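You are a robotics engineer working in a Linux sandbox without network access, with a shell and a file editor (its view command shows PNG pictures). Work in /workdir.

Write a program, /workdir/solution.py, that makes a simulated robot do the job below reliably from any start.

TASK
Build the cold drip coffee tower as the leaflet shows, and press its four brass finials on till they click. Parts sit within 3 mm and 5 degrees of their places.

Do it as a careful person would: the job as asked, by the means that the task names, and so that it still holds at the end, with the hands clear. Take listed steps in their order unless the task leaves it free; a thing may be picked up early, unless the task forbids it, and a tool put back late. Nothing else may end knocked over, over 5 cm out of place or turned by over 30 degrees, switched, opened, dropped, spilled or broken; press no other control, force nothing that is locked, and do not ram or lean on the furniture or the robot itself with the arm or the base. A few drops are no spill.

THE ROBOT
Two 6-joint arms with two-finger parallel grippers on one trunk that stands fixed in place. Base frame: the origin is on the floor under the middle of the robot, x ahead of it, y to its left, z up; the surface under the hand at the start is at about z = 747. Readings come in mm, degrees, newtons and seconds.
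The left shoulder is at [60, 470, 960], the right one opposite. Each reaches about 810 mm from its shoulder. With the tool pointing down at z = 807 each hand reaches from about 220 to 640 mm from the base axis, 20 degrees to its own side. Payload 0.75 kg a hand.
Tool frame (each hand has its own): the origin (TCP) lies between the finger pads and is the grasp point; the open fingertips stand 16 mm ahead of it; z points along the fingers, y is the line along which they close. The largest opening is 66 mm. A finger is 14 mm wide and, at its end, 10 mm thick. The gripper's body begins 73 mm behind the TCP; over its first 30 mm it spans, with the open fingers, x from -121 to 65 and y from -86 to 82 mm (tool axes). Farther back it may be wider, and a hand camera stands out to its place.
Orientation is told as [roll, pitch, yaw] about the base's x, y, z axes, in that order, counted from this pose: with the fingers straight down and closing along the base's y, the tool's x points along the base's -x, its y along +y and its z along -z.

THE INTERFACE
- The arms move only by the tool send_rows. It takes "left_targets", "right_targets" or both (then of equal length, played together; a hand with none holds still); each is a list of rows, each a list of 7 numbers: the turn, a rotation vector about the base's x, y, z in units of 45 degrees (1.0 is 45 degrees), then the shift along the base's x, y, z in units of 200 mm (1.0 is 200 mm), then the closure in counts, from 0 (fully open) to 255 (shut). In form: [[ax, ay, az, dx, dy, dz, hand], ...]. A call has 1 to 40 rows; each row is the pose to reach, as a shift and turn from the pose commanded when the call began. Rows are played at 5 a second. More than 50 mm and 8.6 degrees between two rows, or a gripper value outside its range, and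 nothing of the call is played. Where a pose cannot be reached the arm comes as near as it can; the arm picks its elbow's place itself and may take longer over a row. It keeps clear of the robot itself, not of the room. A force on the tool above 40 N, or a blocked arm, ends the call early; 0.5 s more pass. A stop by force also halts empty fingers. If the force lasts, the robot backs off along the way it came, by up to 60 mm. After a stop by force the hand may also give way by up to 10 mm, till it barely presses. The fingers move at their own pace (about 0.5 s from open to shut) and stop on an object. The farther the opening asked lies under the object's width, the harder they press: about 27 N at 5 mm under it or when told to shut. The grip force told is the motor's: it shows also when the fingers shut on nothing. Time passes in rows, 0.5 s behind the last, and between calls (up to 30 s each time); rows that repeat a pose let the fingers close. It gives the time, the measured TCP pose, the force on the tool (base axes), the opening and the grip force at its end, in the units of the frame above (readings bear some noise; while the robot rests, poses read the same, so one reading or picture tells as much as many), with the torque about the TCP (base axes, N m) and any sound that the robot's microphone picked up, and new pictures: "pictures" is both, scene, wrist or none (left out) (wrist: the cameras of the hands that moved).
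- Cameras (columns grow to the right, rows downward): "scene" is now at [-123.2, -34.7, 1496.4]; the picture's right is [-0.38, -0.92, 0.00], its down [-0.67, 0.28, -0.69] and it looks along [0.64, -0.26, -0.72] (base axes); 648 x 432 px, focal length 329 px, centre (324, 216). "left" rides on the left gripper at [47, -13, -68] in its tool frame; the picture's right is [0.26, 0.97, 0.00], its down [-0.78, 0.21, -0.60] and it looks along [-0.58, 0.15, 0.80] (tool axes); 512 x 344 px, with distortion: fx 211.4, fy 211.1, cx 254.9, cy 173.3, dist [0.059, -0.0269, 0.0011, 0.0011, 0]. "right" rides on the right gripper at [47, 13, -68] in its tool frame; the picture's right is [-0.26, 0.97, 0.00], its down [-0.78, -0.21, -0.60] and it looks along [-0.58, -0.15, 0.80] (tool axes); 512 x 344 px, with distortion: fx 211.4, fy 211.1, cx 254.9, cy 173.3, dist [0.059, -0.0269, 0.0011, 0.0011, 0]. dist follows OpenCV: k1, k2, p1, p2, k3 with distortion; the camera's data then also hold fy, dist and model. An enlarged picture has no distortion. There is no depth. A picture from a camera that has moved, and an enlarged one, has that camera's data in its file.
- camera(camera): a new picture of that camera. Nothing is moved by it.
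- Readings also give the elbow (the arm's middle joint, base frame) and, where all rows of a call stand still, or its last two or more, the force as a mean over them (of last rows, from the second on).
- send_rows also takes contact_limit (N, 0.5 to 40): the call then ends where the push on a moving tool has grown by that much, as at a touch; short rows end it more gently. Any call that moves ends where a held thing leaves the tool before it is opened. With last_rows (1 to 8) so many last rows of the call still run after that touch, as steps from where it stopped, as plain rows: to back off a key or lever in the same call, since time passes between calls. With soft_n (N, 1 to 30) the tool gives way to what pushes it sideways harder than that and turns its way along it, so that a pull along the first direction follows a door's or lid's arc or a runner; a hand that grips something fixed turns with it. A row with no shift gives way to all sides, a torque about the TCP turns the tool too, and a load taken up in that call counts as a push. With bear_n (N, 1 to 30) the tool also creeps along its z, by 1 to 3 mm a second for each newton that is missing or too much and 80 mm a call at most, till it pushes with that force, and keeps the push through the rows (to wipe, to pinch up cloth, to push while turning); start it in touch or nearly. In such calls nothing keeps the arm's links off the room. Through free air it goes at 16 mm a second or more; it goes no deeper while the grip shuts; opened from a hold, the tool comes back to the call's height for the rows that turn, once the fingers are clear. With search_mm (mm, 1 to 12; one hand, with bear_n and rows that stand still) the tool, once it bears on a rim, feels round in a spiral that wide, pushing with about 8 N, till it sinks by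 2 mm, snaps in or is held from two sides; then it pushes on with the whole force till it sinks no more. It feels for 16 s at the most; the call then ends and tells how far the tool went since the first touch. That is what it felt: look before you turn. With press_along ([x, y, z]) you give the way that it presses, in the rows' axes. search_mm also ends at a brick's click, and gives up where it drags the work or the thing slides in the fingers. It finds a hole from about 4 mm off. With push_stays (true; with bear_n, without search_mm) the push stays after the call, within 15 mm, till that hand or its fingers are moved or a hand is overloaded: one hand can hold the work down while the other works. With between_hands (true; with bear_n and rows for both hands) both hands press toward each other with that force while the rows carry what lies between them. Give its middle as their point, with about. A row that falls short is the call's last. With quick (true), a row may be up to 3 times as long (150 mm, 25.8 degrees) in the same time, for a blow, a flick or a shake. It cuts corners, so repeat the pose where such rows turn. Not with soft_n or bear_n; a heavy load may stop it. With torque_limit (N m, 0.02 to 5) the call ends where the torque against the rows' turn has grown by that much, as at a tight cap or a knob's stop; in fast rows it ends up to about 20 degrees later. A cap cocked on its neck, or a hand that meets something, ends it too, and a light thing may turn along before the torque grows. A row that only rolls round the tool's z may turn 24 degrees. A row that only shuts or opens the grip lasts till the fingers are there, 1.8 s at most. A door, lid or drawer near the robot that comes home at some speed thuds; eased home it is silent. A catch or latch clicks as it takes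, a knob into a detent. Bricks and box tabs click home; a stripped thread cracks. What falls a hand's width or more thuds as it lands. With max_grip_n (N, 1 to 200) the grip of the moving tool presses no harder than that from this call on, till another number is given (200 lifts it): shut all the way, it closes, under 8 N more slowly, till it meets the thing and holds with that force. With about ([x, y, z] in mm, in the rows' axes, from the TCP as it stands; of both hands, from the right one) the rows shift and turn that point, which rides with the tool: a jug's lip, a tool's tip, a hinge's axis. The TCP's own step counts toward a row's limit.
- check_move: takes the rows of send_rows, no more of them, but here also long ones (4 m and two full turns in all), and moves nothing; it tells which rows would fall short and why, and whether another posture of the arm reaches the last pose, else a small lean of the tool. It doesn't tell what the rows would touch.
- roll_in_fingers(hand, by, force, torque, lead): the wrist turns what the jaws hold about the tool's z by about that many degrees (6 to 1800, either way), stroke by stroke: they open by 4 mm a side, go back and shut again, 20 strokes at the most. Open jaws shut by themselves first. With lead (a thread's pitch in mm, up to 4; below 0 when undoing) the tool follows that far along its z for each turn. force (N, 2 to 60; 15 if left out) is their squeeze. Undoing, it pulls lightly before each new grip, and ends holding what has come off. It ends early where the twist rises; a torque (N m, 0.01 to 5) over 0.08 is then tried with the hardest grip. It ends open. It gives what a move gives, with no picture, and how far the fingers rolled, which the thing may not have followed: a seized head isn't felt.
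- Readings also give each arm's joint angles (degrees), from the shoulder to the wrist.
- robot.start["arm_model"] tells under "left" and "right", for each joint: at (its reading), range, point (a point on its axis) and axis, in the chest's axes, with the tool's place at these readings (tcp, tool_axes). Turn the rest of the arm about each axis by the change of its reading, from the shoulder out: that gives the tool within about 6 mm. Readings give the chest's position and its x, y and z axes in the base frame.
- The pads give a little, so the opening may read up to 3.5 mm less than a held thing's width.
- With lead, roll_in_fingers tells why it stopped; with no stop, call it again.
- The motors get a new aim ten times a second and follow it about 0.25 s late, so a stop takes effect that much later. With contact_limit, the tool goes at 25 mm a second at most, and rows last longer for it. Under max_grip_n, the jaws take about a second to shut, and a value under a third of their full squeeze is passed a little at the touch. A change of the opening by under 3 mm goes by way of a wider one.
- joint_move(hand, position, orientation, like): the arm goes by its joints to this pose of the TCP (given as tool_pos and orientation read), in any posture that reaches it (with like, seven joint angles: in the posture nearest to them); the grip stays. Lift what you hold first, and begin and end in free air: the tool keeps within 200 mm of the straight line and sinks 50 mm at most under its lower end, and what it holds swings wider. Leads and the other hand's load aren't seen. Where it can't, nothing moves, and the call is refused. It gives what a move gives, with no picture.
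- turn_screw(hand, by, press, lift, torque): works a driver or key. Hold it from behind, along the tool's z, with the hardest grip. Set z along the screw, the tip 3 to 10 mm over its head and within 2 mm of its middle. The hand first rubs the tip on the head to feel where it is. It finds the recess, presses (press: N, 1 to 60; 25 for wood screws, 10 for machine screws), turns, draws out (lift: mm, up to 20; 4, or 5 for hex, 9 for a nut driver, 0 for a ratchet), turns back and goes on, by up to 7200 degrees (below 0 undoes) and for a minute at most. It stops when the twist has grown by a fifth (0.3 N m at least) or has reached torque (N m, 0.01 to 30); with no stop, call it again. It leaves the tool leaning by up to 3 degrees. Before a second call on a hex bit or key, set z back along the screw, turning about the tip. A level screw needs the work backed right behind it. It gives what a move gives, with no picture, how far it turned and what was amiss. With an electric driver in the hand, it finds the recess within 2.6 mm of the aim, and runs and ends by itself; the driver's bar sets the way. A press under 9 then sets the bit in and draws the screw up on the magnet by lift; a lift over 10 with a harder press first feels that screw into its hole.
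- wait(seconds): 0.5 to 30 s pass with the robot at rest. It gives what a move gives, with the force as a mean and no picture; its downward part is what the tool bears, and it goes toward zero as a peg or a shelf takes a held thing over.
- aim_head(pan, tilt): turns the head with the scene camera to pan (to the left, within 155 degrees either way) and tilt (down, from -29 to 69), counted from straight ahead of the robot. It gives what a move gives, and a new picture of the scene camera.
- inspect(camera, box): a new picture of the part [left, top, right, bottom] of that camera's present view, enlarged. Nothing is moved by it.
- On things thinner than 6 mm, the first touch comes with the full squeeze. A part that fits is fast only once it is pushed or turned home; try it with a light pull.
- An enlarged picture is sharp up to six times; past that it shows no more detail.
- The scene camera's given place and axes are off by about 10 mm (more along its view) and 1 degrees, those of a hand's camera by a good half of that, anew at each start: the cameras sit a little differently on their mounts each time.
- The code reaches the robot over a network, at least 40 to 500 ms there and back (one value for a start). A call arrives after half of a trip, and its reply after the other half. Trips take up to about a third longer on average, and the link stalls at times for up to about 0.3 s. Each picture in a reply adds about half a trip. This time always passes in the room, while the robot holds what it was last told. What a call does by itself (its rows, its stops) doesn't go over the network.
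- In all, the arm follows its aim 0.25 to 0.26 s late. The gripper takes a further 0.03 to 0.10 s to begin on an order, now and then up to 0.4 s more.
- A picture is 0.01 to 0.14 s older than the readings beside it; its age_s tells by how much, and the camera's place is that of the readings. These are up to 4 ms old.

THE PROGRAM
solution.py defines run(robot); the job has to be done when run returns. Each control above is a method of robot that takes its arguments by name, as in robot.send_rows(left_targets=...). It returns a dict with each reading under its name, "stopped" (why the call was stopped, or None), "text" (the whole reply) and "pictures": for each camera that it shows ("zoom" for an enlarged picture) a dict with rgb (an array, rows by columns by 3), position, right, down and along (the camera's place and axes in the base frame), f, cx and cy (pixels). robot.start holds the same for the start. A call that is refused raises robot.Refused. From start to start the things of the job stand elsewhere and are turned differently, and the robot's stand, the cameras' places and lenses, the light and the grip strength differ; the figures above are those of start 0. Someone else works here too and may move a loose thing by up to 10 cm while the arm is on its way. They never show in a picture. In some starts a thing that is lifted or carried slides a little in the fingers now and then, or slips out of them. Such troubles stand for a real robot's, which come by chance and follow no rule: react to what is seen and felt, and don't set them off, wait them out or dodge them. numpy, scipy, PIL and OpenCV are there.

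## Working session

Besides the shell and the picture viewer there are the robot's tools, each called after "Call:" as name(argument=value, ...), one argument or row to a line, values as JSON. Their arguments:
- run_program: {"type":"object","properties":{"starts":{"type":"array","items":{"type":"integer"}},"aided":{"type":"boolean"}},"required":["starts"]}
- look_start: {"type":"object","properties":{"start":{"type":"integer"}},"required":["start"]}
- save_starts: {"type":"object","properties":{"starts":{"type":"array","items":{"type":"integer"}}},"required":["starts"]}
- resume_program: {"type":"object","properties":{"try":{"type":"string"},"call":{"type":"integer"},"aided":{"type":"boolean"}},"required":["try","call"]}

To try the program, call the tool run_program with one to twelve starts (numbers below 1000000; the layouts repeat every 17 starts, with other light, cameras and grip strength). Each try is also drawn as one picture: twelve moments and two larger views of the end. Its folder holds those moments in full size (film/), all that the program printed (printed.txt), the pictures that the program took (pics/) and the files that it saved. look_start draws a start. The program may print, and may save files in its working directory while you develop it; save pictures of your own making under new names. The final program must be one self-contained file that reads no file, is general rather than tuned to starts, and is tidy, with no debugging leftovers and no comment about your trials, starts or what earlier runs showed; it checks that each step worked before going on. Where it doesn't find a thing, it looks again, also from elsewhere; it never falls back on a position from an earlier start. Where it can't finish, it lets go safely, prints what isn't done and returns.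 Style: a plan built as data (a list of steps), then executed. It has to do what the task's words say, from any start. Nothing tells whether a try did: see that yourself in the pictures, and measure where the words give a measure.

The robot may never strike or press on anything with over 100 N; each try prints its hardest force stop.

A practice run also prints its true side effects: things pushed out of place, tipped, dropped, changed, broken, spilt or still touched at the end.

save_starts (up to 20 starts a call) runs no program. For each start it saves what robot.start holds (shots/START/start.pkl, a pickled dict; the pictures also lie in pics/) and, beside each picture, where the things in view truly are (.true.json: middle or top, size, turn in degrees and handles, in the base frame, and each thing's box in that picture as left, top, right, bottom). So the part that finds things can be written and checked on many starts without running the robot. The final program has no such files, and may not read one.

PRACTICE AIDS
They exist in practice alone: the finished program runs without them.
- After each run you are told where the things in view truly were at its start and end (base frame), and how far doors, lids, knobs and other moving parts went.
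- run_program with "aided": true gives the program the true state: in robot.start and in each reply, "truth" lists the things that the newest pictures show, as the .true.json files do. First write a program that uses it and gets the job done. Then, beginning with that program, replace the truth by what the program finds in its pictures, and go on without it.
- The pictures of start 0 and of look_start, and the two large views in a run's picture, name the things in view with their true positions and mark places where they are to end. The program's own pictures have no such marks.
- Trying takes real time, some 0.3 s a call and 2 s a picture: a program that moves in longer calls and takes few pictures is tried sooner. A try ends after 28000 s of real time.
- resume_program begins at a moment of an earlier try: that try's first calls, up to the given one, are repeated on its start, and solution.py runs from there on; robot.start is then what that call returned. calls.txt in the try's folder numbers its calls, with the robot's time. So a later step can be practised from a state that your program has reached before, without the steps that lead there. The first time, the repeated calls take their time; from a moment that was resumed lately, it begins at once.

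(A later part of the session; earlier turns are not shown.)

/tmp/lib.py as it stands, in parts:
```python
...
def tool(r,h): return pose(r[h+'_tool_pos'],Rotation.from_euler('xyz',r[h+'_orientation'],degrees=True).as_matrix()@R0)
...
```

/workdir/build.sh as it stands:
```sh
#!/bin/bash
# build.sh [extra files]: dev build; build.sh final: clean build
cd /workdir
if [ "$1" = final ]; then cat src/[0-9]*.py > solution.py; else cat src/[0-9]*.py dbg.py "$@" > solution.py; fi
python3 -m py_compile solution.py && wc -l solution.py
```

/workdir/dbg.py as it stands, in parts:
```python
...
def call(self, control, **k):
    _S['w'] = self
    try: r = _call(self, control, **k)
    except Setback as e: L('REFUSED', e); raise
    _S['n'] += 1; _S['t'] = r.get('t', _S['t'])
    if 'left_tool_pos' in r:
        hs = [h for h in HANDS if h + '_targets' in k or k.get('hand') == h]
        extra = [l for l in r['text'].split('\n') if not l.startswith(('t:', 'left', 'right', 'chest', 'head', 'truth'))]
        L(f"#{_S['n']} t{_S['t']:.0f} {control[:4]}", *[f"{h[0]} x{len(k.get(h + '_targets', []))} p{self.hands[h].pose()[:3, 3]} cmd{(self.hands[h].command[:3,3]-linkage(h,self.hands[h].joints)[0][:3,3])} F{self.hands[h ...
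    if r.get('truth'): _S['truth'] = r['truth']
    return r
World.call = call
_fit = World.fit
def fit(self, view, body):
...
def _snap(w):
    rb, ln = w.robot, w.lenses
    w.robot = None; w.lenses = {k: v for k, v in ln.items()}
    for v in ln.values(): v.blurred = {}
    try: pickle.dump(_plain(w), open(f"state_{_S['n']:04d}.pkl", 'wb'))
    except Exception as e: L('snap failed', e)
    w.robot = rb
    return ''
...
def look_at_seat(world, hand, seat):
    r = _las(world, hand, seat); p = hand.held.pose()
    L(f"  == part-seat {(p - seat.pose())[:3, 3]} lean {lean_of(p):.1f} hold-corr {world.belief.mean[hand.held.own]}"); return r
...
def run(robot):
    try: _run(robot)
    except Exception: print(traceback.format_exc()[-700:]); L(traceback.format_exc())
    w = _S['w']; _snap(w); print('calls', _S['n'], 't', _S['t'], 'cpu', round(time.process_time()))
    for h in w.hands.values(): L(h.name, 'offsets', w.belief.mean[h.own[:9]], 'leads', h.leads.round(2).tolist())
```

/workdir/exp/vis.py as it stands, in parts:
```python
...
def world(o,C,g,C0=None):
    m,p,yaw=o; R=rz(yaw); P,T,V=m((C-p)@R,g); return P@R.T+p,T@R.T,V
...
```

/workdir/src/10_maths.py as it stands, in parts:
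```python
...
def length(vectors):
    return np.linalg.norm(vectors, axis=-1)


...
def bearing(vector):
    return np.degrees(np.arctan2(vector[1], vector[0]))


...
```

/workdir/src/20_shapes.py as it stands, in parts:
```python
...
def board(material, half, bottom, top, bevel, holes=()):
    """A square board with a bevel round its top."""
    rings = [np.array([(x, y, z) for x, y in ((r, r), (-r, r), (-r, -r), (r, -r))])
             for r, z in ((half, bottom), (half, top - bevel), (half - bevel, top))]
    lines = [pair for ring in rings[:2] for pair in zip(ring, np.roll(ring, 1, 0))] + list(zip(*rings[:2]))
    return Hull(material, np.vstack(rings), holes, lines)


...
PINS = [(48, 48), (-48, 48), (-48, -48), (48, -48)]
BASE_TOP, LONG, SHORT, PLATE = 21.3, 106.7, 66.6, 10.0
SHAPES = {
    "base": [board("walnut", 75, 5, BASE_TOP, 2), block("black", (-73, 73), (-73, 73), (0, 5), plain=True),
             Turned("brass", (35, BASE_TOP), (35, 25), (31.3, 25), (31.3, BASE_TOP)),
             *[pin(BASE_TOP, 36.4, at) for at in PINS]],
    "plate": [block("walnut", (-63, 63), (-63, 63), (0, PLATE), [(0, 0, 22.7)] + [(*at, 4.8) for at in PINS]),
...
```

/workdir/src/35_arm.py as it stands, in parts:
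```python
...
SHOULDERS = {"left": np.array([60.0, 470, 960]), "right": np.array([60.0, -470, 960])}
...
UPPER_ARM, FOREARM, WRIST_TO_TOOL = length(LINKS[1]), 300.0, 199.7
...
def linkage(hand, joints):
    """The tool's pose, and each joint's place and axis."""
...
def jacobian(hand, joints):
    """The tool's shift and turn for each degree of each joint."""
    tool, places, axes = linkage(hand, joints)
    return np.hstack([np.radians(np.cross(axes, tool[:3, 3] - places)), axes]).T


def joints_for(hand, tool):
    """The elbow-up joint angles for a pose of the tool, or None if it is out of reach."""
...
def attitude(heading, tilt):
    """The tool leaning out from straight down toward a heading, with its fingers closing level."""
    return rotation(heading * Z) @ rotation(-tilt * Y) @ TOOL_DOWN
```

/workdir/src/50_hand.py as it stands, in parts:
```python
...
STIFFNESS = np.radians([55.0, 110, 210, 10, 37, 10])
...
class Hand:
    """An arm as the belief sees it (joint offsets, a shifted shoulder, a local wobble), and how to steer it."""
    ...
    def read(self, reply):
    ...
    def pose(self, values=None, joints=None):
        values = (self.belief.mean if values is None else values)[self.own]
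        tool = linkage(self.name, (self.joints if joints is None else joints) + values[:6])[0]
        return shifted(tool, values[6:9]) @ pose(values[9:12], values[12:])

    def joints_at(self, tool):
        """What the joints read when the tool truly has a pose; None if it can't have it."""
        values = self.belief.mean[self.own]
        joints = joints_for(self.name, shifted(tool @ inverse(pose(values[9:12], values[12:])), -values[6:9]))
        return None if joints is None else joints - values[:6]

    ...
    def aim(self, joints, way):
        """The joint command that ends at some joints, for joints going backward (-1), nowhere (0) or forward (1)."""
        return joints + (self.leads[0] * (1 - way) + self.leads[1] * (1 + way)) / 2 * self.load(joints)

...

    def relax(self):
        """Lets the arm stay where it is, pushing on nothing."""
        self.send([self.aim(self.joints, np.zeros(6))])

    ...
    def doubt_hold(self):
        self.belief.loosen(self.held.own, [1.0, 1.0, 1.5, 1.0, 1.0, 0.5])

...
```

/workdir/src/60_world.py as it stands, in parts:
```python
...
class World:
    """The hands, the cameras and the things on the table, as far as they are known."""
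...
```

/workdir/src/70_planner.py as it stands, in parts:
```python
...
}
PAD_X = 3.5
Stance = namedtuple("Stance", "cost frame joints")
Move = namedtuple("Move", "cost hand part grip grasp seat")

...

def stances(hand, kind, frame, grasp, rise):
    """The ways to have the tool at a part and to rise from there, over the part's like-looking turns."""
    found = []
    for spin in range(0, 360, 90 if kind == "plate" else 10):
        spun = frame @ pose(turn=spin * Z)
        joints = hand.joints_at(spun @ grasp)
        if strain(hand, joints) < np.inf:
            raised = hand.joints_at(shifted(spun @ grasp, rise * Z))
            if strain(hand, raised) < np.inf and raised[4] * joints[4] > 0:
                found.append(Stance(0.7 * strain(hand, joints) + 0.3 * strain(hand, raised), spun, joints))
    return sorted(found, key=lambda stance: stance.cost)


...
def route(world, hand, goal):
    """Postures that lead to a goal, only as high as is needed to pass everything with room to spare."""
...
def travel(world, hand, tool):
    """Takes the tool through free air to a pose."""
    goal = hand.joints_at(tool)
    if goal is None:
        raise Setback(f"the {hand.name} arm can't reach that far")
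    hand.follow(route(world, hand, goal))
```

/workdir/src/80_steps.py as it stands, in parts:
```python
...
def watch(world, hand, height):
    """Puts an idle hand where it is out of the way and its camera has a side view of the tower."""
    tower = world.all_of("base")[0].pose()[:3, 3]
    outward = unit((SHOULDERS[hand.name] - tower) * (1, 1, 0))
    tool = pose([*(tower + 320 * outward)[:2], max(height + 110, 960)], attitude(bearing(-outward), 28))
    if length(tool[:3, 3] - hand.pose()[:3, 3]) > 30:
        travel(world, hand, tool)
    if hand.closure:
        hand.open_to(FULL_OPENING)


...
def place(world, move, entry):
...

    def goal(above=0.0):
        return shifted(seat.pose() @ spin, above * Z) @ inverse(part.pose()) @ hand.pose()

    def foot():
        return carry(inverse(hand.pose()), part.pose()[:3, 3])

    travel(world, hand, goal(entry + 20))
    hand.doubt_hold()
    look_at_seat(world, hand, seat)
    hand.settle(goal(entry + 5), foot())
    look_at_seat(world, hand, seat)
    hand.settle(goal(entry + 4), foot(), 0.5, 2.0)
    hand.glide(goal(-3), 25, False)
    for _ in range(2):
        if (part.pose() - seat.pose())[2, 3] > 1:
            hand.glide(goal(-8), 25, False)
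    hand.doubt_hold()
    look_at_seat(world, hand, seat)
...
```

```bash
cd /workdir; cut -c1-170 runs/013_start22/log.txt | sed -n '1,150p'
```

```text
#1 t3 send l x2 p[ 276.3   89.  1090.1] cmd[ -0.4   0.1 -14.4] F[-4.7  9.9 -7. ] g66.0 0.1  
#2 t5 join l x0 p[ 233.3  497.6 1032.3] cmd[  43.4 -410.    57.9] F[ 5.7 -0.5  5.4] g66.0 0.1  
#3 t6 send r x2 p[ 407.3 -278.3 1028.9] cmd[ -1.2  -0.5 -19. ] F[ 0.4  0.  -6.1] g65.9 0.1  
#4 t8 join r x0 p[ 234.7 -498.7 1032. ] cmd[171.8 219.9   7.1] F[6.2 0.2 2.5] g65.9 0.1  
#5 t9 aim_  
#10 t44 send l x9 p[206.7 306.  961.7] cmd[ 24.8 192.5  72.3] F[ 2.7 -5.2  1.3] g66.0 0.0  
#11 t46 send l x3 p[206.3 306.  961.4] cmd[-0.2 -1.8  3.2] F[ 4.5 -2.6  0.4] g8.7 0.1  
#13 t48 send l x3 p[206.5 306.5 961.2] cmd[-0.4 -2.3  3.4] F[ 1.8 -3.9  0.5] g33.8 0.0  
#15 t50 send l x3 p[206.6 306.6 961.2] cmd[-0.5 -2.4  3.4] F[ 2.  -2.5 -1.4] g66.3 0.2  
  [17] left f211: base 0.41/16.3/2.4
#18 t54 send l x2 p[204.1 310.8 962.3] cmd[-0.7 -2.8  2.4] F[-5.3  1.9 -5.1] g66.3 0.0  
  [19] left f211: stand 0.45/1.6/0.3 rack 0.62/1.0/0.2 base 0.43/0.7/0.0 plate 0.59/1.2/0.3 plate 0.45/0.8/0.1 jar 0.29/0.0/0.0 long 0.41/0.3/0.0 long 0.28/0.0/0.0 long 0
#20 t57 send l x6 p[203.1 309.6 963. ] cmd[ 3.2 -1.3  5.4] F[-2.7  5.8 -4. ] g66.3 0.1  
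  [21] left f211: rack 0.68/1.5/0.1 base 0.47/1.0/0.2 plate 0.57/1.5/0.1 plate 0.54/0.5/0.1 long 0.53/0.2/0.1 finia 0.69/0.2/0.0 finia 0.66/0.3/0.0
#22 t62 send l x15 p[204.9 309.5 961.3] cmd[ 0.5 -3.8  3.9] F[ 5.3 -2.8  2.5] g66.3 0.1  
  [23] left f211: stand 0.46/2.5/0.2 rack 0.68/1.2/0.1 base 0.39/0.5/0.1 plate 0.52/0.6/0.1 plate 0.46/0.4/0.1 jar 0.44/1.0/0.1 lid 0.47/0.1/0.0 filte 0.53/0.9/0.1 long 0
#24 t66 send r x12 p[ 239.6 -201.6  961.2] cmd[  -8.1 -296.9   72.8] F[ 2.6 -0.1  5.7] g65.9 0.1  
#25 t68 send r x3 p[ 239.1 -201.6  960.5] cmd[2.6 0.6 1. ] F[0.4 0.7 3.3] g7.6 0.0  
#27 t70 send r x3 p[ 239.7 -201.5  960.2] cmd[2.  0.5 1.3] F[ 1.7 -0.2  4.7] g34.3 0.1  
#29 t72 send r x3 p[ 239.3 -202.   959.7] cmd[2.4 1.  1.8] F[ 0.6 -0.7  0.9] g66.2 0.1  
  [31] right f211: base 0.41/24.2/3.2
#32 t76 send r x2 p[ 236.4 -195.1  964.9] cmd[1.  1.8 1.2] F[-3.1 -6.  -3.1] g66.2 0.1  
  [33] right f211: stand 0.71/5.2/0.7 base 0.47/0.3/0.1 plate 0.45/0.7/0.1 plate 0.55/0.5/0.1 jar 0.62/1.1/0.1 lid 0.60/1.4/0.1 filte 0.78/0.4/0.2 short 0.61/0.6/0.1 shor
#34 t78 send r x6 p[ 238.2 -196.   967.2] cmd[0.7 4.8 2.8] F[-5.3 -5.9 -2.6] g66.2 0.2  
  [35] right f211: stand 0.55/6.7/0.9 rack 0.73/0.3/0.1 base 0.52/1.5/0.1 plate 0.44/1.0/0.1 plate 0.56/0.5/0.1 jar 0.62/0.8/0.2 lid 0.58/0.6/0.1 filte 0.77/0.2/0.1 long 
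#36 t83 send r x14 p[ 241.7 -194.4  967.4] cmd[-5.3  3.8  3.8] F[4.2 8.2 2.2] g66.2 0.0  
  [37] right f211: stand 0.66/1.0/0.2 rack 0.89/0.4/0.1 base 0.51/0.6/0.1 plate 0.55/0.5/0.1 plate 0.43/0.1/0.0 jar 0.71/0.6/0.1 lid 0.65/0.2/0.0 filte 0.85/0.3/0.1 long 
>> pick carafe right tilt 42 h 30 cost 4.6 at [ 317.5 -323.3  747. ] (cpu 54)
#38 t88 send r x3 p[ 241.2 -194.7  966.2] cmd[0.5 1.3 7.1] F[ 3.   5.3 -0.8] g66.2 0.0  
#39 t92 send r x14 p[ 314.7 -322.3  857.3] cmd[-63.6 118.2 118.8] F[ 2.4 -0.9  2.2] g66.2 0.0  
  [40] right f211: stand 0.43/4.9/0.7 jar 0.59/0.3/0.0 caraf 0.53/2.3/0.1 lid 0.56/0.6/0.1 filte 0.76/0.8/0.0 needl 0.79/0.8/0.2
#41 t94 send r x4 p[ 312.6 -321.6  833.4] cmd[ 3.1  1.2 23.7] F[ 3.6 -0.2  4.6] g66.2 0.0  
#42 t95 send r x2 p[ 312.8 -322.8  832.3] cmd[0.4 0.2 0.4] F[1.7 1.4 5.3] g66.2 0.1  
  [43] right f211: caraf 0.60/3.5/0.2
#44 t97 send r x2 p[ 314.3 -322.5  831.4] cmd[ 1.1 -3.6  0.5] F[-1.4 -0.7 -6.5] g66.2 0.1  
#45 t99 send r x7 p[ 315.3 -322.3  787.1] cmd[ 4.2  7.3 52.7] F[-2.6 -2.4  6. ] g66.2 0.2  
  [46] right f211: caraf 0.43/0.9/0.1
#47 t100 send r x2 p[ 315.3 -321.8  783.9] cmd[4.9 2.5 5.3] F[2.5 1.3 6.1] g66.2 0.1  
#48 t102 send r x2 p[ 315.4 -322.2  784.3] cmd[-1.  -0.2  0.3] F[ 3.1  1.  -0.1] g66.2 0.0  
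#49 t103 send r x2 p[ 314.8 -321.4  784.3] cmd[ 0.8 -1.   3.2] F[3.9 3.3 0.3] g66.2 0.0  
#50 t104 send r x2 p[ 315.4 -321.9  786.2] cmd[-0.6  0.2  1.3] F[0.9 2.  0.3] g66.2 0.0  
#51 t105 send r x1 p[ 314.6 -322.8  785.4] cmd[0.2 0.2 2.1] F[-2.6 -1.1 -1.6] g66.2 0.0  
#52 t107 send r x6 p[ 315.5 -321.9  786. ] cmd[2.7 1.4 3.6] F[-3.   0.  -0.6] g56.9 32.0  
#53 t110 send r x8 p[ 313.9 -322.8  845.3] cmd[  4.8  -0.2 -55.1] F[-2.6  1.2 -5.6] g56.9 32.0  
  [54] right f211: caraf 0.47/1.0/0.3
>> place carafe seat [425.7  64.3 768.1] (cpu 55)
#55 t116 send r x22 p[424.6  60.  820.7] cmd[-114.8 -370.3   31.6] F[0.7 1.3 2.8] g56.9 32.3  
  [56] left f734: base 0.50/0.6/0.0 caraf 0.73/2.1/0.7
  [57] scene f1787: base 0.46/0.2/0.0 caraf 0.50/0.3/0.1
  [58] right f211: base 0.68/1.2/0.0 caraf 0.47/0.9/0.4
  == part-seat [-0.3 -4.4 15.3] lean 0.5 hold-corr [ 0.4 -0.5 -0.1  0.3  0.  -0. ]
#59 t119 send r x2 p[425.4  61.5 810.8] cmd[ 0.7  2.3 18.7] F[-3.3 -5.9  3.4] g56.9 32.4  
#60 t120 send r x2 p[427.8  63.4 815.4] cmd[0.2 4.5 6. ] F[ 3.9  6.  -5.3] g56.9 32.2  
#61 t121 send r x2 p[426.4  63.6 814.6] cmd[ 4.8  9.4 39. ] F[ 7.1 12.8 -5.8] g56.9 32.4  
#62 t122 send r x2 p[425.9  63.7 814.6] cmd[ 2.   7.2 34. ] F[ 8.1 11.  -6.8] g56.9 32.5  
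#63 t124 send r x2 p[425.3  64.3 816.1] cmd[ 2.2  6.1 32.5] F[ 1.1  3.  -4.7] g56.9 32.3  
  [64] left f757: base 0.49/0.1/0.0 caraf 0.72/0.2/0.1
  [65] scene f1834: base 0.49/0.1/0.0 caraf 0.55/0.4/0.1
  [66] right f211: base 0.65/0.8/0.1 caraf 0.48/0.2/0.1
  == part-seat [ 0.   0.1 10.3] lean 0.2 hold-corr [ 0.4 -0.6 -0.2  0.3  0.1 -0. ]
#67 t127 send r x2 p[424.3  62.7 810.4] cmd[ 4.9 11.7 45.2] F[-1.1  0.5  1.5] g56.9 32.2  
#68 t128 send r x2 p[425.3  65.2 814. ] cmd[ 1.3 -1.6  2.5] F[-0.9 -2.5 -6.1] g56.9 32.7  
#69 t129 send r x2 p[425.5  64.6 815.7] cmd[ 4.   9.6 38.4] F[ 5.4 10.2 -7.3] g56.9 32.4  
#70 t130 send r x2 p[424.3  63.2 811.2] cmd[ 6.2  6.5 39.2] F[1.4 2.6 2.7] g56.9 32.4  
#71 t131 send r x2 p[426.1  63.4 819.2] cmd[ 0.6  0.6 -1.2] F[ 2.2  2.1 -7. ] g56.9 32.3  
#72 t133 send r x2 p[424.8  63.9 815.2] cmd[ 7.4  8.1 39.3] F[-1.8 -4.1  2.8] g56.9 32.0  
#73 t134 send r x2 p[424.6  63.6 812.7] cmd[ 1.6  5.7 10.5] F[-4.1 -7.3  3.1] g56.9 31.9  
#74 t135 send r x2 p[424.8  64.2 815.5] cmd[3.7 3.8 7.5] F[ 1.   0.2 -6. ] g56.9 32.3  
#75 t137 send r x4 p[424.6  65.6 808.7] cmd[ 7.1  7.6 45.1] F[-4.2 -6.5  6.2] g56.9 32.7  
#76 t138 send r x4 p[425.4  66.3 808.7] cmd[2.3 2.9 4.2] F[-10.4 -14.1  13.5] g56.9 32.0  
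#77 t140 send r x4 p[425.9  66.2 808.8] cmd[ 3.2  2.1 -0.7] F[-12.1 -19.4  13.1] g56.9 32.6  
  [78] left f773: base 0.50/0.2/0.0 caraf 0.77/1.2/0.7
  [79] scene f1884: base 0.51/0.0/0.0 caraf 0.59/0.1/0.1
  [80] right f211: base 0.71/0.6/0.0 caraf 0.42/0.8/0.4
  == part-seat [0.6 2.  1.3] lean 0.6 hold-corr [ 0.1 -0.6 -0.4  0.4  0.5  0.1]
#81 t143 send r x1 p[425.9  65.7 808.4] cmd[ 3.   2.1 -1.1] F[3.4 6.2 0.9] g56.9 32.4  
#82 t145 send r x3 p[425.4  65.9 808.3] cmd[ 3.8  5.8 21.4] F[-1.  -0.4 -1.1] g66.0 0.0  
#83 t147 send r x7 p[425.2  67.  874.7] cmd[  5.2   4.  -44.4] F[-0.7 -0.6 -6.1] g66.0 0.1  
  [84] right f211: base 0.63/0.8/0.1 caraf 0.57/0.8/0.4
>> pick long pillar right tilt 42 h 91 cost 2.1 at [ 651.8 -198.   756.2] (cpu 60)
#85 t152 send r x3 p[426.7  67.2 878.4] cmd[ 3.1  4.7 33.5] F[ 1.1  2.4 -3.4] g32.8 0.1  
#86 t156 send r x15 p[ 648.9 -201.   920.8] cmd[-212.4  269.6   -8.9] F[2. 2. 0.] g32.8 0.1  
  [87] right f211: long 0.49/2.2/0.1 long 0.69/0.8/0.6 long 0.73/0.3/0.2 long 0.72/0.6/0.1
#88 t158 send r x2 p[ 649.5 -198.1  911.1] cmd[ 4.7 -1.4 30.3] F[3.  0.5 3.8] g32.8 0.0  
  [89] right f211: long 0.70/0.5/0.1
#90 t161 send r x8 p[ 648.2 -198.2  860.4] cmd[ 1.8  1.4 55.1] F[3.  2.2 3. ] g32.8 0.0  
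  [91] right f211: long 0.64/0.5/0.1
#92 t163 send r x2 p[ 648.8 -199.1  855.9] cmd[2.3 1.  9.4] F[-12.   -4.    1.3] g32.8 0.0  
#93 t164 send r x1 p[ 649.1 -199.2  856. ] cmd[ 5.6  1.5 10.2] F[ 3.1  1.8 -1.6] g32.8 0.1  
#94 t166 send r x8 p[ 649.  -199.1  856.1] cmd[ 5.1  2.4 22.3] F[9.5 4.1 0.1] g16.8 33.3  
#95 t169 send r x8 p[ 649.3 -198.7  917.7] cmd[  4.5   1.9 -39.1] F[-1.4 -0.8 -5.7] g16.8 32.8  
  [96] right f211: long 0.63/0.7/0.6
>> place long pillar seat [436.5 131.1 767.8] (cpu 61)
#97 t175 send r x23 p[434.  129.2 900.9] cmd[ 214.1 -324.1   55.1] F[3.1 4.6 3.4] g16.8 33.3  
  [98] left f448: base 0.56/0.1/0.0 caraf 0.74/0.5/0.4 finia 0.60/0.1/0.0 long 0.39/2.5/1.4
  [99] scene f1223: base 0.59/0.0/0.0 caraf 0.77/0.4/0.2 finia 0.73/0.1/0.0 long 0.72/1.1/0.8
  [100] right f211: long 0.58/0.5/0.9
  == part-seat [ 2.1  2.  33.7] lean 1.1 hold-corr [ 0.2  1.3 -0.2  0.5  0.4 -0. ]
#101 t178 send r x3 p[434.8 129.8 888.2] cmd[ 0.5 -0.2 20.5] F[-11.9 -17.3  -1.2] g16.8 33.4  
#102 t180 send r x2 p[434.9 129.  889.3] cmd[ 1.   2.8 11.4] F[11.9 18.3 -2.4] g16.8 32.9  
#103 t181 send r x2 p[433.6 128.  888.9] cmd[ 3.5  3.6 39.8] F[11.7 17.2 -2. ] g16.8 33.1  
#104 t182 send r x2 p[434.8 129.9 890.5] cmd[-0.2  2.9 37.7] F[-4.4 -4.1  1.1] g16.8 32.9  
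#105 t183 send r x2 p[434.1 129.5 887.5] cmd[ 3.   2.7 14.7] F[-11.4 -18.4   0.2] g16.8 33.3  
#106 t184 send r x2 p[434.  127.8 885.3] cmd[ 0.9  4.9 15.6] F[ 9.  13.9 -3.3] g16.8 33.0  
#107 t185 send r x2 p[433.  128.5 885.8] cmd[ 2.6  2.7 40.5] F[-3.1 -3.6  0.8] g16.8 32.9  
#108 t187 send r x2 p[433.1 128.6 885.7] cmd[ 1.5  3.7 15.3] F[ -8.1 -12.   -0.2] g16.8 33.5  
  [109] left f473: base 0.55/0.1/0.0 caraf 0.78/0.1/0.1 finia 0.58/0.1/0.0 long 0.47/0.4/0.4
  [110] scene f1291: base 0.58/0.0/0.0 caraf 0.81/0.1/0.0 finia 0.69/0.1/0.0 long 0.71/0.2/0.0
  [111] right f211: caraf 0.84/0.4/0.0 long 0.59/0.1/0.1
  == part-seat [-0.6 -0.2 18.1] lean 0.5 hold-corr [ 0.1  1.2 -0.2  0.2  0.3 -0.1]
#112 t190 send r x2 p[434.4 128.2 888.9] cmd[ 3.2  2.9 12.9] F[12.6 19.4 -1.6] g16.8 32.4  
#113 t191 send r x2 p[433.2 128.3 885.1] cmd[ 2.2  4.1 42.4] F[ -8.6 -15.4   0.1] g16.8 32.8  
#114 t192 send r x2 p[434.5 129.4 888.8] cmd[-1.   1.1  5.9] F[-4.1 -5.1 -4.5] g16.8 33.1  
#115 t193 send r x2 p[435.6 129.4 890.1] cmd[ 1.1  2.1 36.8] F[11.2 18.8 -1.1] g16.8 32.6  
#116 t195 send r x2 p[434.8 128.7 888.8] cmd[ 0.7  3.6 39. ] F[11.8 20.  -1.2] g16.8 32.8  
#117 t196 send r x2 p[434.6 128.5 889.7] cmd[ 1.2  3.5 38.6] F[ 0.4 -0.3  2.2] g16.8 33.2  
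#118 t197 send r x2 p[432.9 128.8 888.4] cmd[ 3.4  2.4 13.8] F[2.7 3.3 1.1] g16.8 32.8  
#119 t198 send r x2 p[433.4 128.2 887.4] cmd[1.3 1.1 8.7] F[ -8.4 -13.1  -0.7] g16.8 32.8  
#120 t200 send r x6 p[433.5 127.7 866.5] cmd[ 3.   2.9 33.4] F[-1.6 -3.4  6.8] g16.8 32.6  
  [121] left f508: base 0.54/0.0/0.0 caraf 0.75/0.0/0.1 finia 0.59/0.1/0.0 long 0.70/0.6/0.2
  [122] scene f1396: base 0.56/0.0/0.0 caraf 0.80/0.1/0.0 finia 0.70/0.1/0.0 long 0.55/0.4/0.1
  [123] right f211: caraf 0.76/0.2/0.1 long 0.56/0.6/0.2
  == part-seat [ 0.4 -0.4 -1.1] lean 0.2 hold-corr [ 0.2  1.5 -0.4  0.   0.1 -0.1]
#124 t203 send r x1 p[433.8 128.1 866.4] cmd[0.9 1.  2.9] F[-0.4  0.2 -1.8] g16.8 32.4  
#125 t205 send r x3 p[433.5 127.6 866.3] cmd[ 2.6  4.  26.6] F[ 3.   3.2 -0.5] g32.6 0.1  
#126 t207 send r x8 p[433.3 127.8 945.9] cmd[  2.6   3.5 -52.9] F[-2.3 -2.5 -4.3] g32.6 0.1  
  [127] right f211: long 0.66/0.8/0.7
>> pick long pillar right tilt 35 h 91 cost 1.9 at [ 647.4 -147.8  756.3] (cpu 67)
#128 t212 send r x3 p[433.7 128.2 950.2] cmd[ 0.4  1.6 38. ] F[-0.2  0.9 -4. ] g32.6 0.1  
#129 t215 send r x13 p[ 646.2 -148.4  932.8] cmd[-207.8  276.9   54.3] F[15.6  9.  -1.2] g32.6 0.1  
  [130] right f211: long 0.54/0.3/0.0 long 0.70/0.3/0.0 long 0.71/0.6/0.1
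#131 t218 send r x4 p[ 645.4 -148.7  905.3] cmd[ 0.7 -1.  62.1] F[3.8 0.9 3.1] g32.6 0.0  
  [132] right f211: long 0.70/0.5/0.1
#133 t220 send r x7 p[ 643.9 -149.   857.5] cmd[ 1.7  1.5 54. ] F[4.1 0.7 3.2] g32.6 0.0  
  [134] right f211: long 0.66/0.2/0.1
#135 t222 send r x2 p[ 645.3 -148.5  857.3] cmd[0.8 0.2 6.4] F[-14.1  -8.6   0.5] g32.6 0.1  
#136 t223 send r x2 p[ 645.8 -148.6  856.4] cmd[ 4.5  2.1 12.1] F[-14.2  -8.    0.2] g32.6 0.0  
#137 t224 send r x1 p[ 645.9 -148.5  856.3] cmd[ 4.4  2.1 11.7] F[11.6  6.9 -0.8] g32.6 0.1  
#138 t227 send r x8 p[ 645.7 -148.7  856. ] cmd[ 4.4  2.6 24.6] F[7.3 3.2 0.1] g17.2 32.7  
#139 t229 send r x8 p[ 645.5 -149.2  919.7] cmd[  4.5   2.8 -38.9] F[-1.3 -0.4 -6.2] g17.2 33.3  
  [140] right f211: long 0.59/0.4/0.4
>> place long pillar seat [493.1  53.6 767.7] (cpu 67)
#141 t235 send r x19 p[492.1  52.2 898.1] cmd[ 153.9 -196.8   62. ] F[2.7 3.2 3.9] g17.2 32.8  
  [142] left f556: base 0.53/0.0/0.0 caraf 0.78/0.0/0.1 long 0.35/0.2/0.1 long 0.45/1.0/1.3
  [143] scene f1291: base 0.60/0.0/0.0 caraf 0.81/0.0/0.0 long 0.75/0.4/0.4 long 0.79/0.5/0.4
  [144] right f211: base 0.80/0.8/0.1 long 0.47/0.9/0.1 long 0.56/0.6/0.8
  == part-seat [ 0.7 -0.9 30.7] lean 0.2 hold-corr [ 0.2 -0.2 -0.1 -0.   0.5 -0.1]
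#145 t238 send r x2 p[492.2  52.5 885.6] cmd[ 0.7  0.9 21.1] F[0.8 0.2 3.3] g17.2 33.0  
#146 t239 send r x2 p[493.5  54.9 892.1] cmd[-1.  -0.4  1.7] F[-1.3 -1.5 -5.4] g17.2 33.0  
#147 t240 send r x2 p[493.5  53.8 891.3] cmd[ 1.5  5.  42.3] F[10.2 11.8 -1.7] g17.2 33.3  
```

View /workdir/runs/013_start22/film.png

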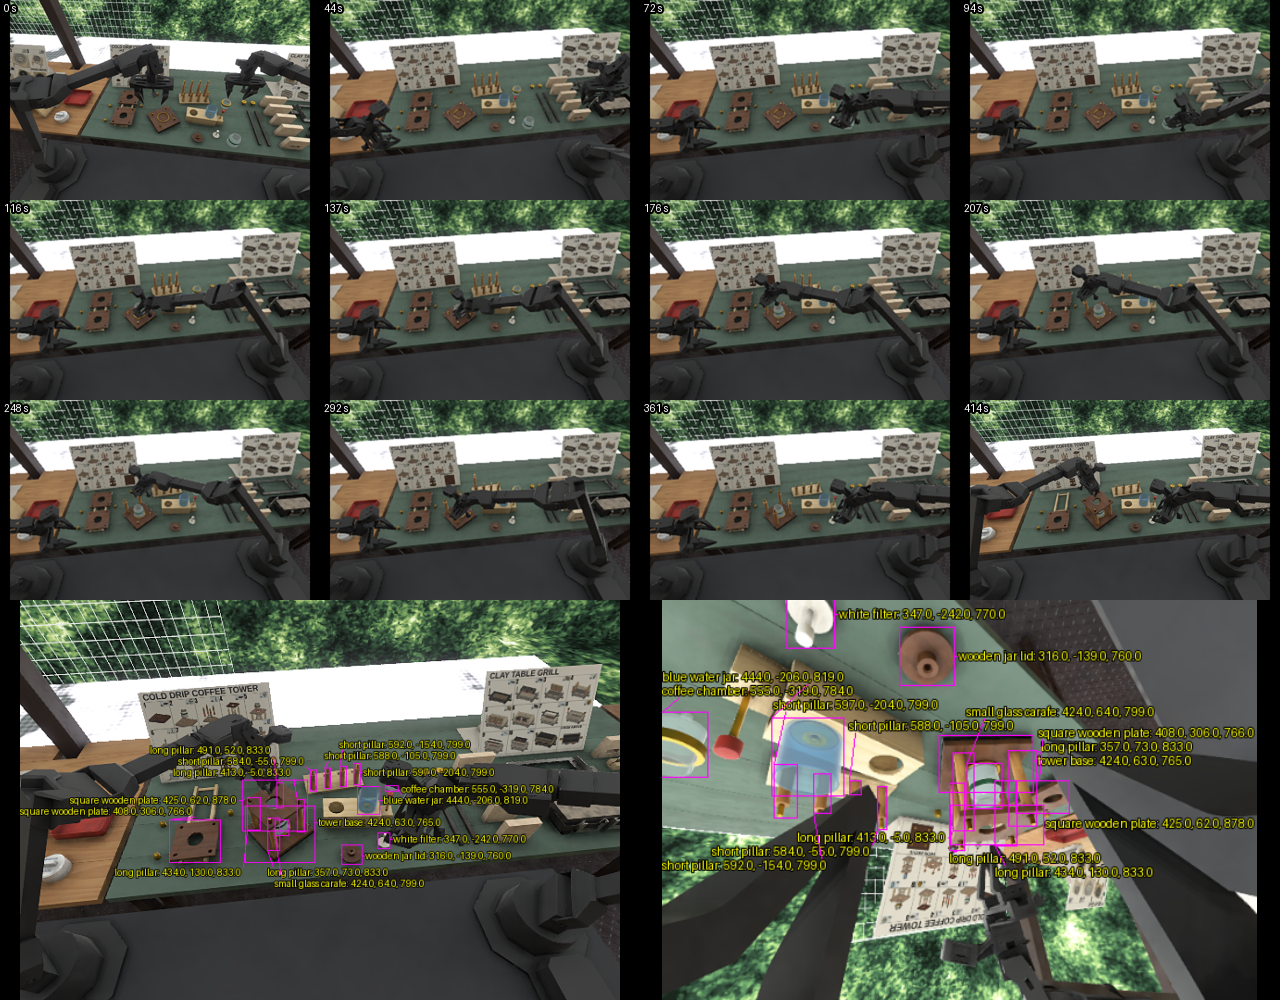

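```bash
cd /workdir; cat > ov.py <<'E'
import sys,glob,cv2,numpy as np
d=sys.argv[1]; ims=[]; W=int(sys.argv[2])
for n in sys.argv[3:]:
    f=glob.glob(f'runs/{d}/ov/{int(n):04d}_*')[0]; im=cv2.imread(f); im=cv2.resize(im,(W,W*2//3),interpolation=cv2.INTER_AREA); cv2.putText(im,f.split('/')[-1][:-4],(4,16),0,.55,(0,255,255),2); ims.append(im)
c=max(1,1320//W)
while len(ims)%c: ims.append(ims[0]*0)
cv2.imwrite('pics/ov.jpg',np.vstack([np.hstack(ims[i:i+c]) for i in range(0,len(ims),c)]),[1,90])
E
python3 ov.py 013_start22 650 78 79 109 110
```

```text
(no output)
```

View /workdir/pics/ov.jpg

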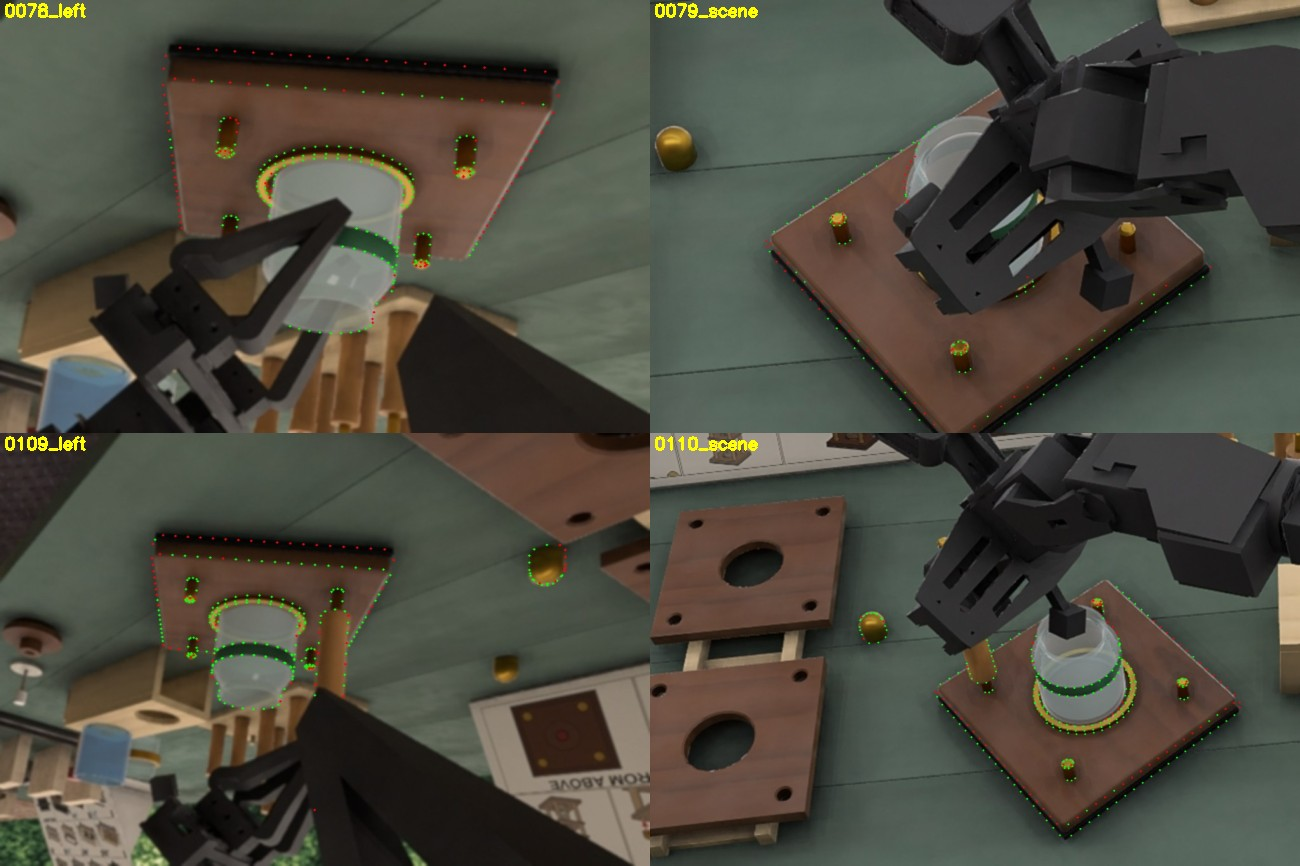

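```bash
cd /workdir; python3 - <<'E'
def sub(p,*pairs):
    p='/workdir/'+p; s=open(p).read()
    for a,b in zip(pairs[::2],pairs[1::2]):
        assert a in s,(p,a); s=s.replace(a,b)
    open(p,'w').write(s)
open('/workdir/sub.py','w').write('''def sub(p,*pairs):
    p='/workdir/'+p; s=open(p).read()
    for a,b in zip(pairs[::2],pairs[1::2]):
        assert a in s,(p,a); s=s.replace(a,b)
    open(p,'w').write(s)
''')
sub('src/20_shapes.py','21.3, 106.7, 66.6, 10.0','20.3, 106.0, 66.0, 10.0','(35, 25), (31.3, 25)','(35, 24.3), (31.3, 24.3)','BASE_TOP, 36.4','BASE_TOP, 36.2','board("walnut", 75, 5, BASE_TOP, 2)','board("walnut", 75, 4, BASE_TOP, 2)','(-73, 73), (0, 5)','(-73, 73), (0, 4)')
sub('src/70_planner.py','''    for spin in range(0, 360, 90 if kind == "plate" else 10):
        spun = frame @ pose(turn=spin * Z)
        joints = hand.joints_at(spun @ grasp)
''','''    for spin in SPINS[::9 if kind == "plate" else 1]:
        spun = frame @ spin
        if not within_reach(hand, spun @ grasp):
            continue
        joints = hand.joints_at(spun @ grasp)
''','''def stances(''','''def within_reach(hand, tool):
    """A quick test that the wrist is near enough to the shoulder and the tool does not face backward."""
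    wrist = tool[:3, 3] - WRIST_TO_TOOL * tool[:3, 2] - SHOULDERS[hand.name]
    return wrist @ wrist < 612 ** 2 and wrist[:2] @ (tool[:2, 2] - tool[:2, 0]) > 0


def stances(''','PAD_X = 3.5\n','PAD_X = 3.5\nSPINS = [pose(turn=spin * Z) for spin in range(0, 360, 10)]\n')
sub('src/80_steps.py','''    tool = pose([*(tower + 320 * outward)[:2], max(height + 110, 960)], attitude(bearing(-outward), 28))
    if length(tool[:3, 3] - hand.pose()[:3, 3]) > 30:
        travel(world, hand, tool)''','''    tool = pose([*(tower + 300 * outward)[:2], max(height + 110, 950)], attitude(bearing(-outward), 42))
    if length(tool[:3, 3] - hand.pose()[:3, 3]) > 40:
        hand.follow(route(world, hand, joints_for(hand.name, tool)))''',
'''    hand.doubt_hold()
    look_at_seat(world, hand, seat)
    hand.relax()''','''    if part.kind == "finial":
        clicks = world.clicks
        for force in (4, 8, 12, 16, 20, 25):
            hand.press(force, part.pose()[:3, 3])
            if world.clicks > clicks:
                break
    hand.relax()
    hand.doubt_hold()
    look_at_seat(world, hand, seat)''')
sub('src/50_hand.py','''    def relax(self):''','''    def press(self, force, point):
        """Bears straight down at a point that is in touch with something firm, by bending each joint as that needs."""
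        slopes = jacobian(self.name, self.joints)
        drops = -(slopes[:3].T + np.cross(np.radians(slopes[3:].T), point - self.pose()[:3, 3]))[:, 2]
        command = self.aim(self.joints, np.sign(drops) * (abs(drops) > 0.5)) + np.degrees(drops) * force / 1000 / STIFFNESS
        return self.send([command] * 3)

    def relax(self):''')
sub('dbg.py','''_fit = World.fit''','''_D = []
_send = Hand.send
def send(self, commands, **o):
    q0 = self.joints.copy(); t0 = _S['t']; c0 = self.command.copy()
    r = _send(self, commands, **o)
    _D.append(dict(n=_S['n'], hand=self.name, q0=q0, q=self.joints.copy(), c0=c0, cs=np.array(commands), t=_S['t'], F=self.force, T=r[self.name + '_ft_torque'], held=self.held and self.held.kind, path=_S.pop('path', None), free=_S.pop('free', None), leads=self.leads.copy()))
    return r
Hand.send = send
_follow = Hand.follow
def follow(self, path, free=True):
    _S['path'], _S['free'] = np.array(path), free
    return _follow(self, path, free)
Hand.follow = follow
_fit = World.fit''',"w = _S['w']; _snap(w);","w = _S['w']; _snap(w); pickle.dump(_D, open('moves.pkl', 'wb'));"," cmd{(self.hands[h].command[:3,3]-linkage(h,self.hands[h].joints)[0][:3,3])}","")
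E
./build.sh
```

```text
1465 solution.py
```

Call:
run_program(
  starts=[17,22,26,19],
)

```text
start 17: the program ran to its end; ended at 451 s after 299 calls; force stops 0; side effects: none; picture: runs/014_start17/film.png
truly, at the start (base frame, mm): tower base middle [418.0, -111.0, 765.0], turned 102.0 degrees; long pillar middle [614.0, -304.0, 823.0], turned -90.0 degrees; short pillar middle [562.0, -305.0, 799.0], turned -90.0 degrees; long pillar middle [614.0, -354.0, 823.0], turned -90.0 degrees; short pillar middle [562.0, -355.0, 799.0], turned -90.0 degrees; long pillar middle [614.0, -404.0, 823.0], turned -90.0 degrees; short pillar middle [562.0, -405.0, 799.0], turned -90.0 degrees; long pillar middle [615.0, -454.0, 823.0], turned -90.0 degrees; short pillar middle [563.0, -455.0, 799.0], turned -90.0 degrees; square wooden plate middle [385.0, 72.0, 766.0], turned -88.0 degrees; square wooden plate middle [545.0, 78.0, 766.0], turned -88.0 degrees; small glass carafe middle [298.0, -554.0, 779.0], turned 147.0 degrees; coffee chamber middle [592.0, -178.0, 784.0], turned -43.0 degrees; white filter middle [325.0, -326.0, 770.0], turned 116.0 degrees; blue water jar middle [454.0, -379.0, 819.0], turned -95.0 degrees; wooden jar lid middle [471.0, -534.0, 760.0], turned 165.0 degrees
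truly, at the end (base frame, mm): tower base middle [418.0, -111.0, 765.0], turned 102.0 degrees; long pillar middle [381.0, -169.0, 833.0], turned -67.0 degrees; short pillar middle [560.0, -305.0, 799.0], turned -90.0 degrees; long pillar middle [360.0, -75.0, 833.0], turned -70.0 degrees; short pillar middle [561.0, -355.0, 799.0], turned -89.0 degrees; long pillar middle [475.0, -148.0, 833.0], turned -81.0 degrees; short pillar middle [561.0, -405.0, 799.0], turned -89.0 degrees; long pillar middle [454.0, -54.0, 833.0], turned -68.0 degrees; short pillar middle [562.0, -455.0, 799.0], turned -89.0 degrees; square wooden plate middle [418.0, -111.0, 878.0], turned -168.0 degrees; square wooden plate middle [545.0, 78.0, 766.0], turned -88.0 degrees; small glass carafe middle [418.0, -111.0, 799.0], turned 180.0 degrees; coffee chamber middle [419.0, -110.0, 876.0], turned -21.0 degrees; white filter middle [325.0, -326.0, 770.0], turned 116.0 degrees; blue water jar middle [454.0, -379.0, 819.0], turned -95.0 degrees; wooden jar lid middle [471.0, -534.0, 760.0], turned 165.0 degrees
Traceback (most recent call last):
  File "solution.py", line 1462, in run
    try: _run(robot)
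         ~~~~^^^^^^^
  File "solution.py", line 1365, in run
    watch(world, world.other(move.hand), move.seat.pose()[2, 3] + step.sink)
                             ^^^^^^^^^
AttributeError: 'NoneType' object has no attribute 'hand'

calls 299 t 450.9 cpu 103

start 22: the program ran to its end; ended at 467 s after 320 calls; force stops 0; side effects: none; picture: runs/014_start22/film.png
truly, at the start (base frame, mm): tower base middle [424.0, 62.0, 765.0], turned 36.0 degrees; long pillar middle [635.0, -50.0, 823.0], turned -85.0 degrees; short pillar middle [583.0, -55.0, 799.0], turned -85.0 degrees; long pillar middle [639.0, -100.0, 823.0], turned -85.0 degrees; short pillar middle [588.0, -105.0, 799.0], turned -85.0 degrees; long pillar middle [644.0, -150.0, 823.0], turned -85.0 degrees; short pillar middle [592.0, -154.0, 799.0], turned -85.0 degrees; long pillar middle [649.0, -200.0, 823.0], turned -85.0 degrees; short pillar middle [597.0, -204.0, 799.0], turned -85.0 degrees; square wooden plate middle [408.0, 306.0, 766.0], turned -89.0 degrees; square wooden plate middle [568.0, 310.0, 766.0], turned -89.0 degrees; small glass carafe middle [311.0, -323.0, 779.0], turned 59.0 degrees; coffee chamber middle [555.0, -319.0, 784.0], turned -176.0 degrees; white filter middle [347.0, -242.0, 770.0], turned -97.0 degrees; blue water jar middle [444.0, -206.0, 819.0], turned -95.0 degrees; wooden jar lid middle [316.0, -139.0, 760.0], turned -97.0 degrees
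truly, at the end (base frame, mm): tower base middle [424.0, 63.0, 765.0], turned 36.0 degrees; long pillar middle [414.0, -4.0, 833.0], turned -85.0 degrees; short pillar middle [581.0, -56.0, 799.0], turned -85.0 degrees; long pillar middle [357.0, 73.0, 833.0], turned -65.0 degrees; short pillar middle [586.0, -106.0, 799.0], turned -85.0 degrees; long pillar middle [491.0, 52.0, 833.0], turned -64.0 degrees; short pillar middle [590.0, -156.0, 799.0], turned -85.0 degrees; long pillar middle [435.0, 130.0, 833.0], turned -54.0 degrees; short pillar middle [595.0, -206.0, 799.0], turned -84.0 degrees; square wooden plate middle [408.0, 306.0, 766.0], turned -89.0 degrees; square wooden plate middle [425.0, 63.0, 878.0], turned -144.0 degrees; small glass carafe middle [425.0, 64.0, 799.0], turned 83.0 degrees; coffee chamber middle [425.0, 63.0, 876.0], turned -139.0 degrees; white filter middle [347.0, -242.0, 770.0], turned -97.0 degrees; blue water jar middle [444.0, -206.0, 819.0], turned -95.0 degrees; wooden jar lid middle [316.0, -139.0, 760.0], turned -97.0 degrees
Traceback (most recent call last):
  File "solution.py", line 1462, in run
    try: _run(robot)
         ~~~~^^^^^^^
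  File "solution.py", line 1365, in run
    watch(world, world.other(move.hand), move.seat.pose()[2, 3] + step.sink)
                             ^^^^^^^^^
AttributeError: 'NoneType' object has no attribute 'hand'

calls 320 t 466.3 cpu 81

start 26: the program ran to its end; ended at 457 s after 310 calls; force stops 0; side effects: none; picture: runs/014_start26/film.png
truly, at the start (base frame, mm): tower base middle [432.0, 20.0, 765.0], turned -92.0 degrees; long pillar middle [588.0, -140.0, 823.0], turned -69.0 degrees; short pillar middle [539.0, -158.0, 799.0], turned -69.0 degrees; long pillar middle [606.0, -186.0, 823.0], turned -69.0 degrees; short pillar middle [557.0, -205.0, 799.0], turned -69.0 degrees; long pillar middle [623.0, -233.0, 823.0], turned -69.0 degrees; short pillar middle [575.0, -252.0, 799.0], turned -69.0 degrees; long pillar middle [641.0, -280.0, 823.0], turned -69.0 degrees; short pillar middle [592.0, -298.0, 799.0], turned -69.0 degrees; square wooden plate middle [438.0, 208.0, 766.0], turned -89.0 degrees; square wooden plate middle [598.0, 210.0, 766.0], turned -89.0 degrees; small glass carafe middle [392.0, -364.0, 779.0], turned 25.0 degrees; coffee chamber middle [559.0, -20.0, 784.0], turned -15.0 degrees; white filter middle [343.0, -180.0, 770.0], turned -147.0 degrees; blue water jar middle [451.0, -221.0, 819.0], turned -88.0 degrees; wooden jar lid middle [297.0, 157.0, 760.0], turned 43.0 degrees
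truly, at the end (base frame, mm): tower base middle [432.0, 20.0, 765.0], turned -92.0 degrees; long pillar middle [383.0, -26.0, 833.0], turned -52.0 degrees; short pillar middle [538.0, -157.0, 799.0], turned -69.0 degrees; long pillar middle [478.0, -29.0, 833.0], turned -61.0 degrees; short pillar middle [556.0, -204.0, 799.0], turned -69.0 degrees; long pillar middle [386.0, 70.0, 833.0], turned -51.0 degrees; short pillar middle [574.0, -251.0, 799.0], turned -69.0 degrees; long pillar middle [482.0, 67.0, 833.0], turned -52.0 degrees; square wooden plate middle [433.0, 20.0, 878.0], turned -92.0 degrees; square wooden plate middle [598.0, 210.0, 766.0], turned -89.0 degrees; small glass carafe middle [432.0, 21.0, 799.0], turned 73.0 degrees; coffee chamber middle [433.0, 20.0, 876.0], turned -67.0 degrees; white filter middle [343.0, -180.0, 770.0], turned -147.0 degrees; blue water jar middle [451.0, -221.0, 819.0], turned -88.0 degrees; wooden jar lid middle [297.0, 157.0, 760.0], turned 43.0 degrees; drip needle middle [454.0, -283.0, 805.0], turned -88.0 degrees
Traceback (most recent call last):
  File "solution.py", line 1462, in run
    try: _run(robot)
         ~~~~^^^^^^^
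  File "solution.py", line 1365, in run
    watch(world, world.other(move.hand), move.seat.pose()[2, 3] + step.sink)
                             ^^^^^^^^^
AttributeError: 'NoneType' object has no attribute 'hand'

calls 310 t 456.1 cpu 89

start 19: the program ran to its end; ended at 335 s after 266 calls; force stops 0; side effects: tower chamber is still touched; picture: runs/014_start19/film.png
truly, at the start (base frame, mm): tower base middle [436.0, -54.0, 765.0], turned 14.0 degrees; long pillar middle [729.0, -185.0, 823.0], turned -108.0 degrees; short pillar middle [680.0, -168.0, 799.0], turned -108.0 degrees; long pillar middle [713.0, -232.0, 823.0], turned -108.0 degrees; short pillar middle [664.0, -216.0, 799.0], turned -108.0 degrees; long pillar middle [698.0, -280.0, 823.0], turned -108.0 degrees; short pillar middle [648.0, -263.0, 799.0], turned -108.0 degrees; long pillar middle [682.0, -327.0, 823.0], turned -108.0 degrees; short pillar middle [633.0, -311.0, 799.0], turned -108.0 degrees; square wooden plate middle [385.0, 179.0, 766.0], turned -86.0 degrees; square wooden plate middle [545.0, 191.0, 766.0], turned -86.0 degrees; small glass carafe middle [447.0, -457.0, 779.0], turned -152.0 degrees; coffee chamber middle [582.0, 13.0, 784.0], turned -157.0 degrees; white filter middle [358.0, -225.0, 770.0], turned 14.0 degrees; blue water jar middle [479.0, -307.0, 819.0], turned -100.0 degrees; wooden jar lid middle [369.0, -341.0, 760.0], turned -71.0 degrees
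truly, at the end (base frame, mm): tower base middle [436.0, -54.0, 765.0], turned 14.0 degrees; long pillar middle [401.0, -112.0, 833.0], turned -67.0 degrees; short pillar middle [679.0, -169.0, 799.0], turned -109.0 degrees; long pillar middle [378.0, -20.0, 833.0], turned -66.0 degrees; short pillar middle [663.0, -216.0, 799.0], turned -109.0 degrees; long pillar middle [494.0, -89.0, 833.0], turned -85.0 degrees; short pillar middle [646.0, -264.0, 799.0], turned -109.0 degrees; long pillar middle [470.0, 4.0, 833.0], turned -67.0 degrees; short pillar middle [630.0, -311.0, 799.0], turned -109.0 degrees; square wooden plate middle [385.0, 179.0, 766.0], turned -86.0 degrees; square wooden plate middle [436.0, -54.0, 878.0], turned -166.0 degrees; small glass carafe middle [435.0, -53.0, 799.0], turned -120.0 degrees; coffee chamber middle [580.0, 13.0, 784.0], turned -156.0 degrees; white filter middle [358.0, -225.0, 770.0], turned 14.0 degrees; blue water jar middle [479.0, -307.0, 819.0], turned -100.0 degrees; wooden jar lid middle [369.0, -341.0, 760.0], turned -71.0 degrees
Traceback (most recent call last):
  File "solution.py", line 1462, in run
    try: _run(robot)
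         ~~~~^^^^^^^
  File "solution.py", line 1366, in run
    pick(world, move)
    ~~~~^^^^^^^^^^^^^
  File "solution.py", line 1438, in g
    try: return f(*a, **k)
                ~^^^^^^^^^
  File "solution.py", line 1265, in pick
    raise Setback(f"the fingers shut to {hand.opening} mm on the {part.kind}")
<run_path>.Setback: the fingers shut to 56.0 mm on the chamber

calls 266 t 334.7 cpu 80
```

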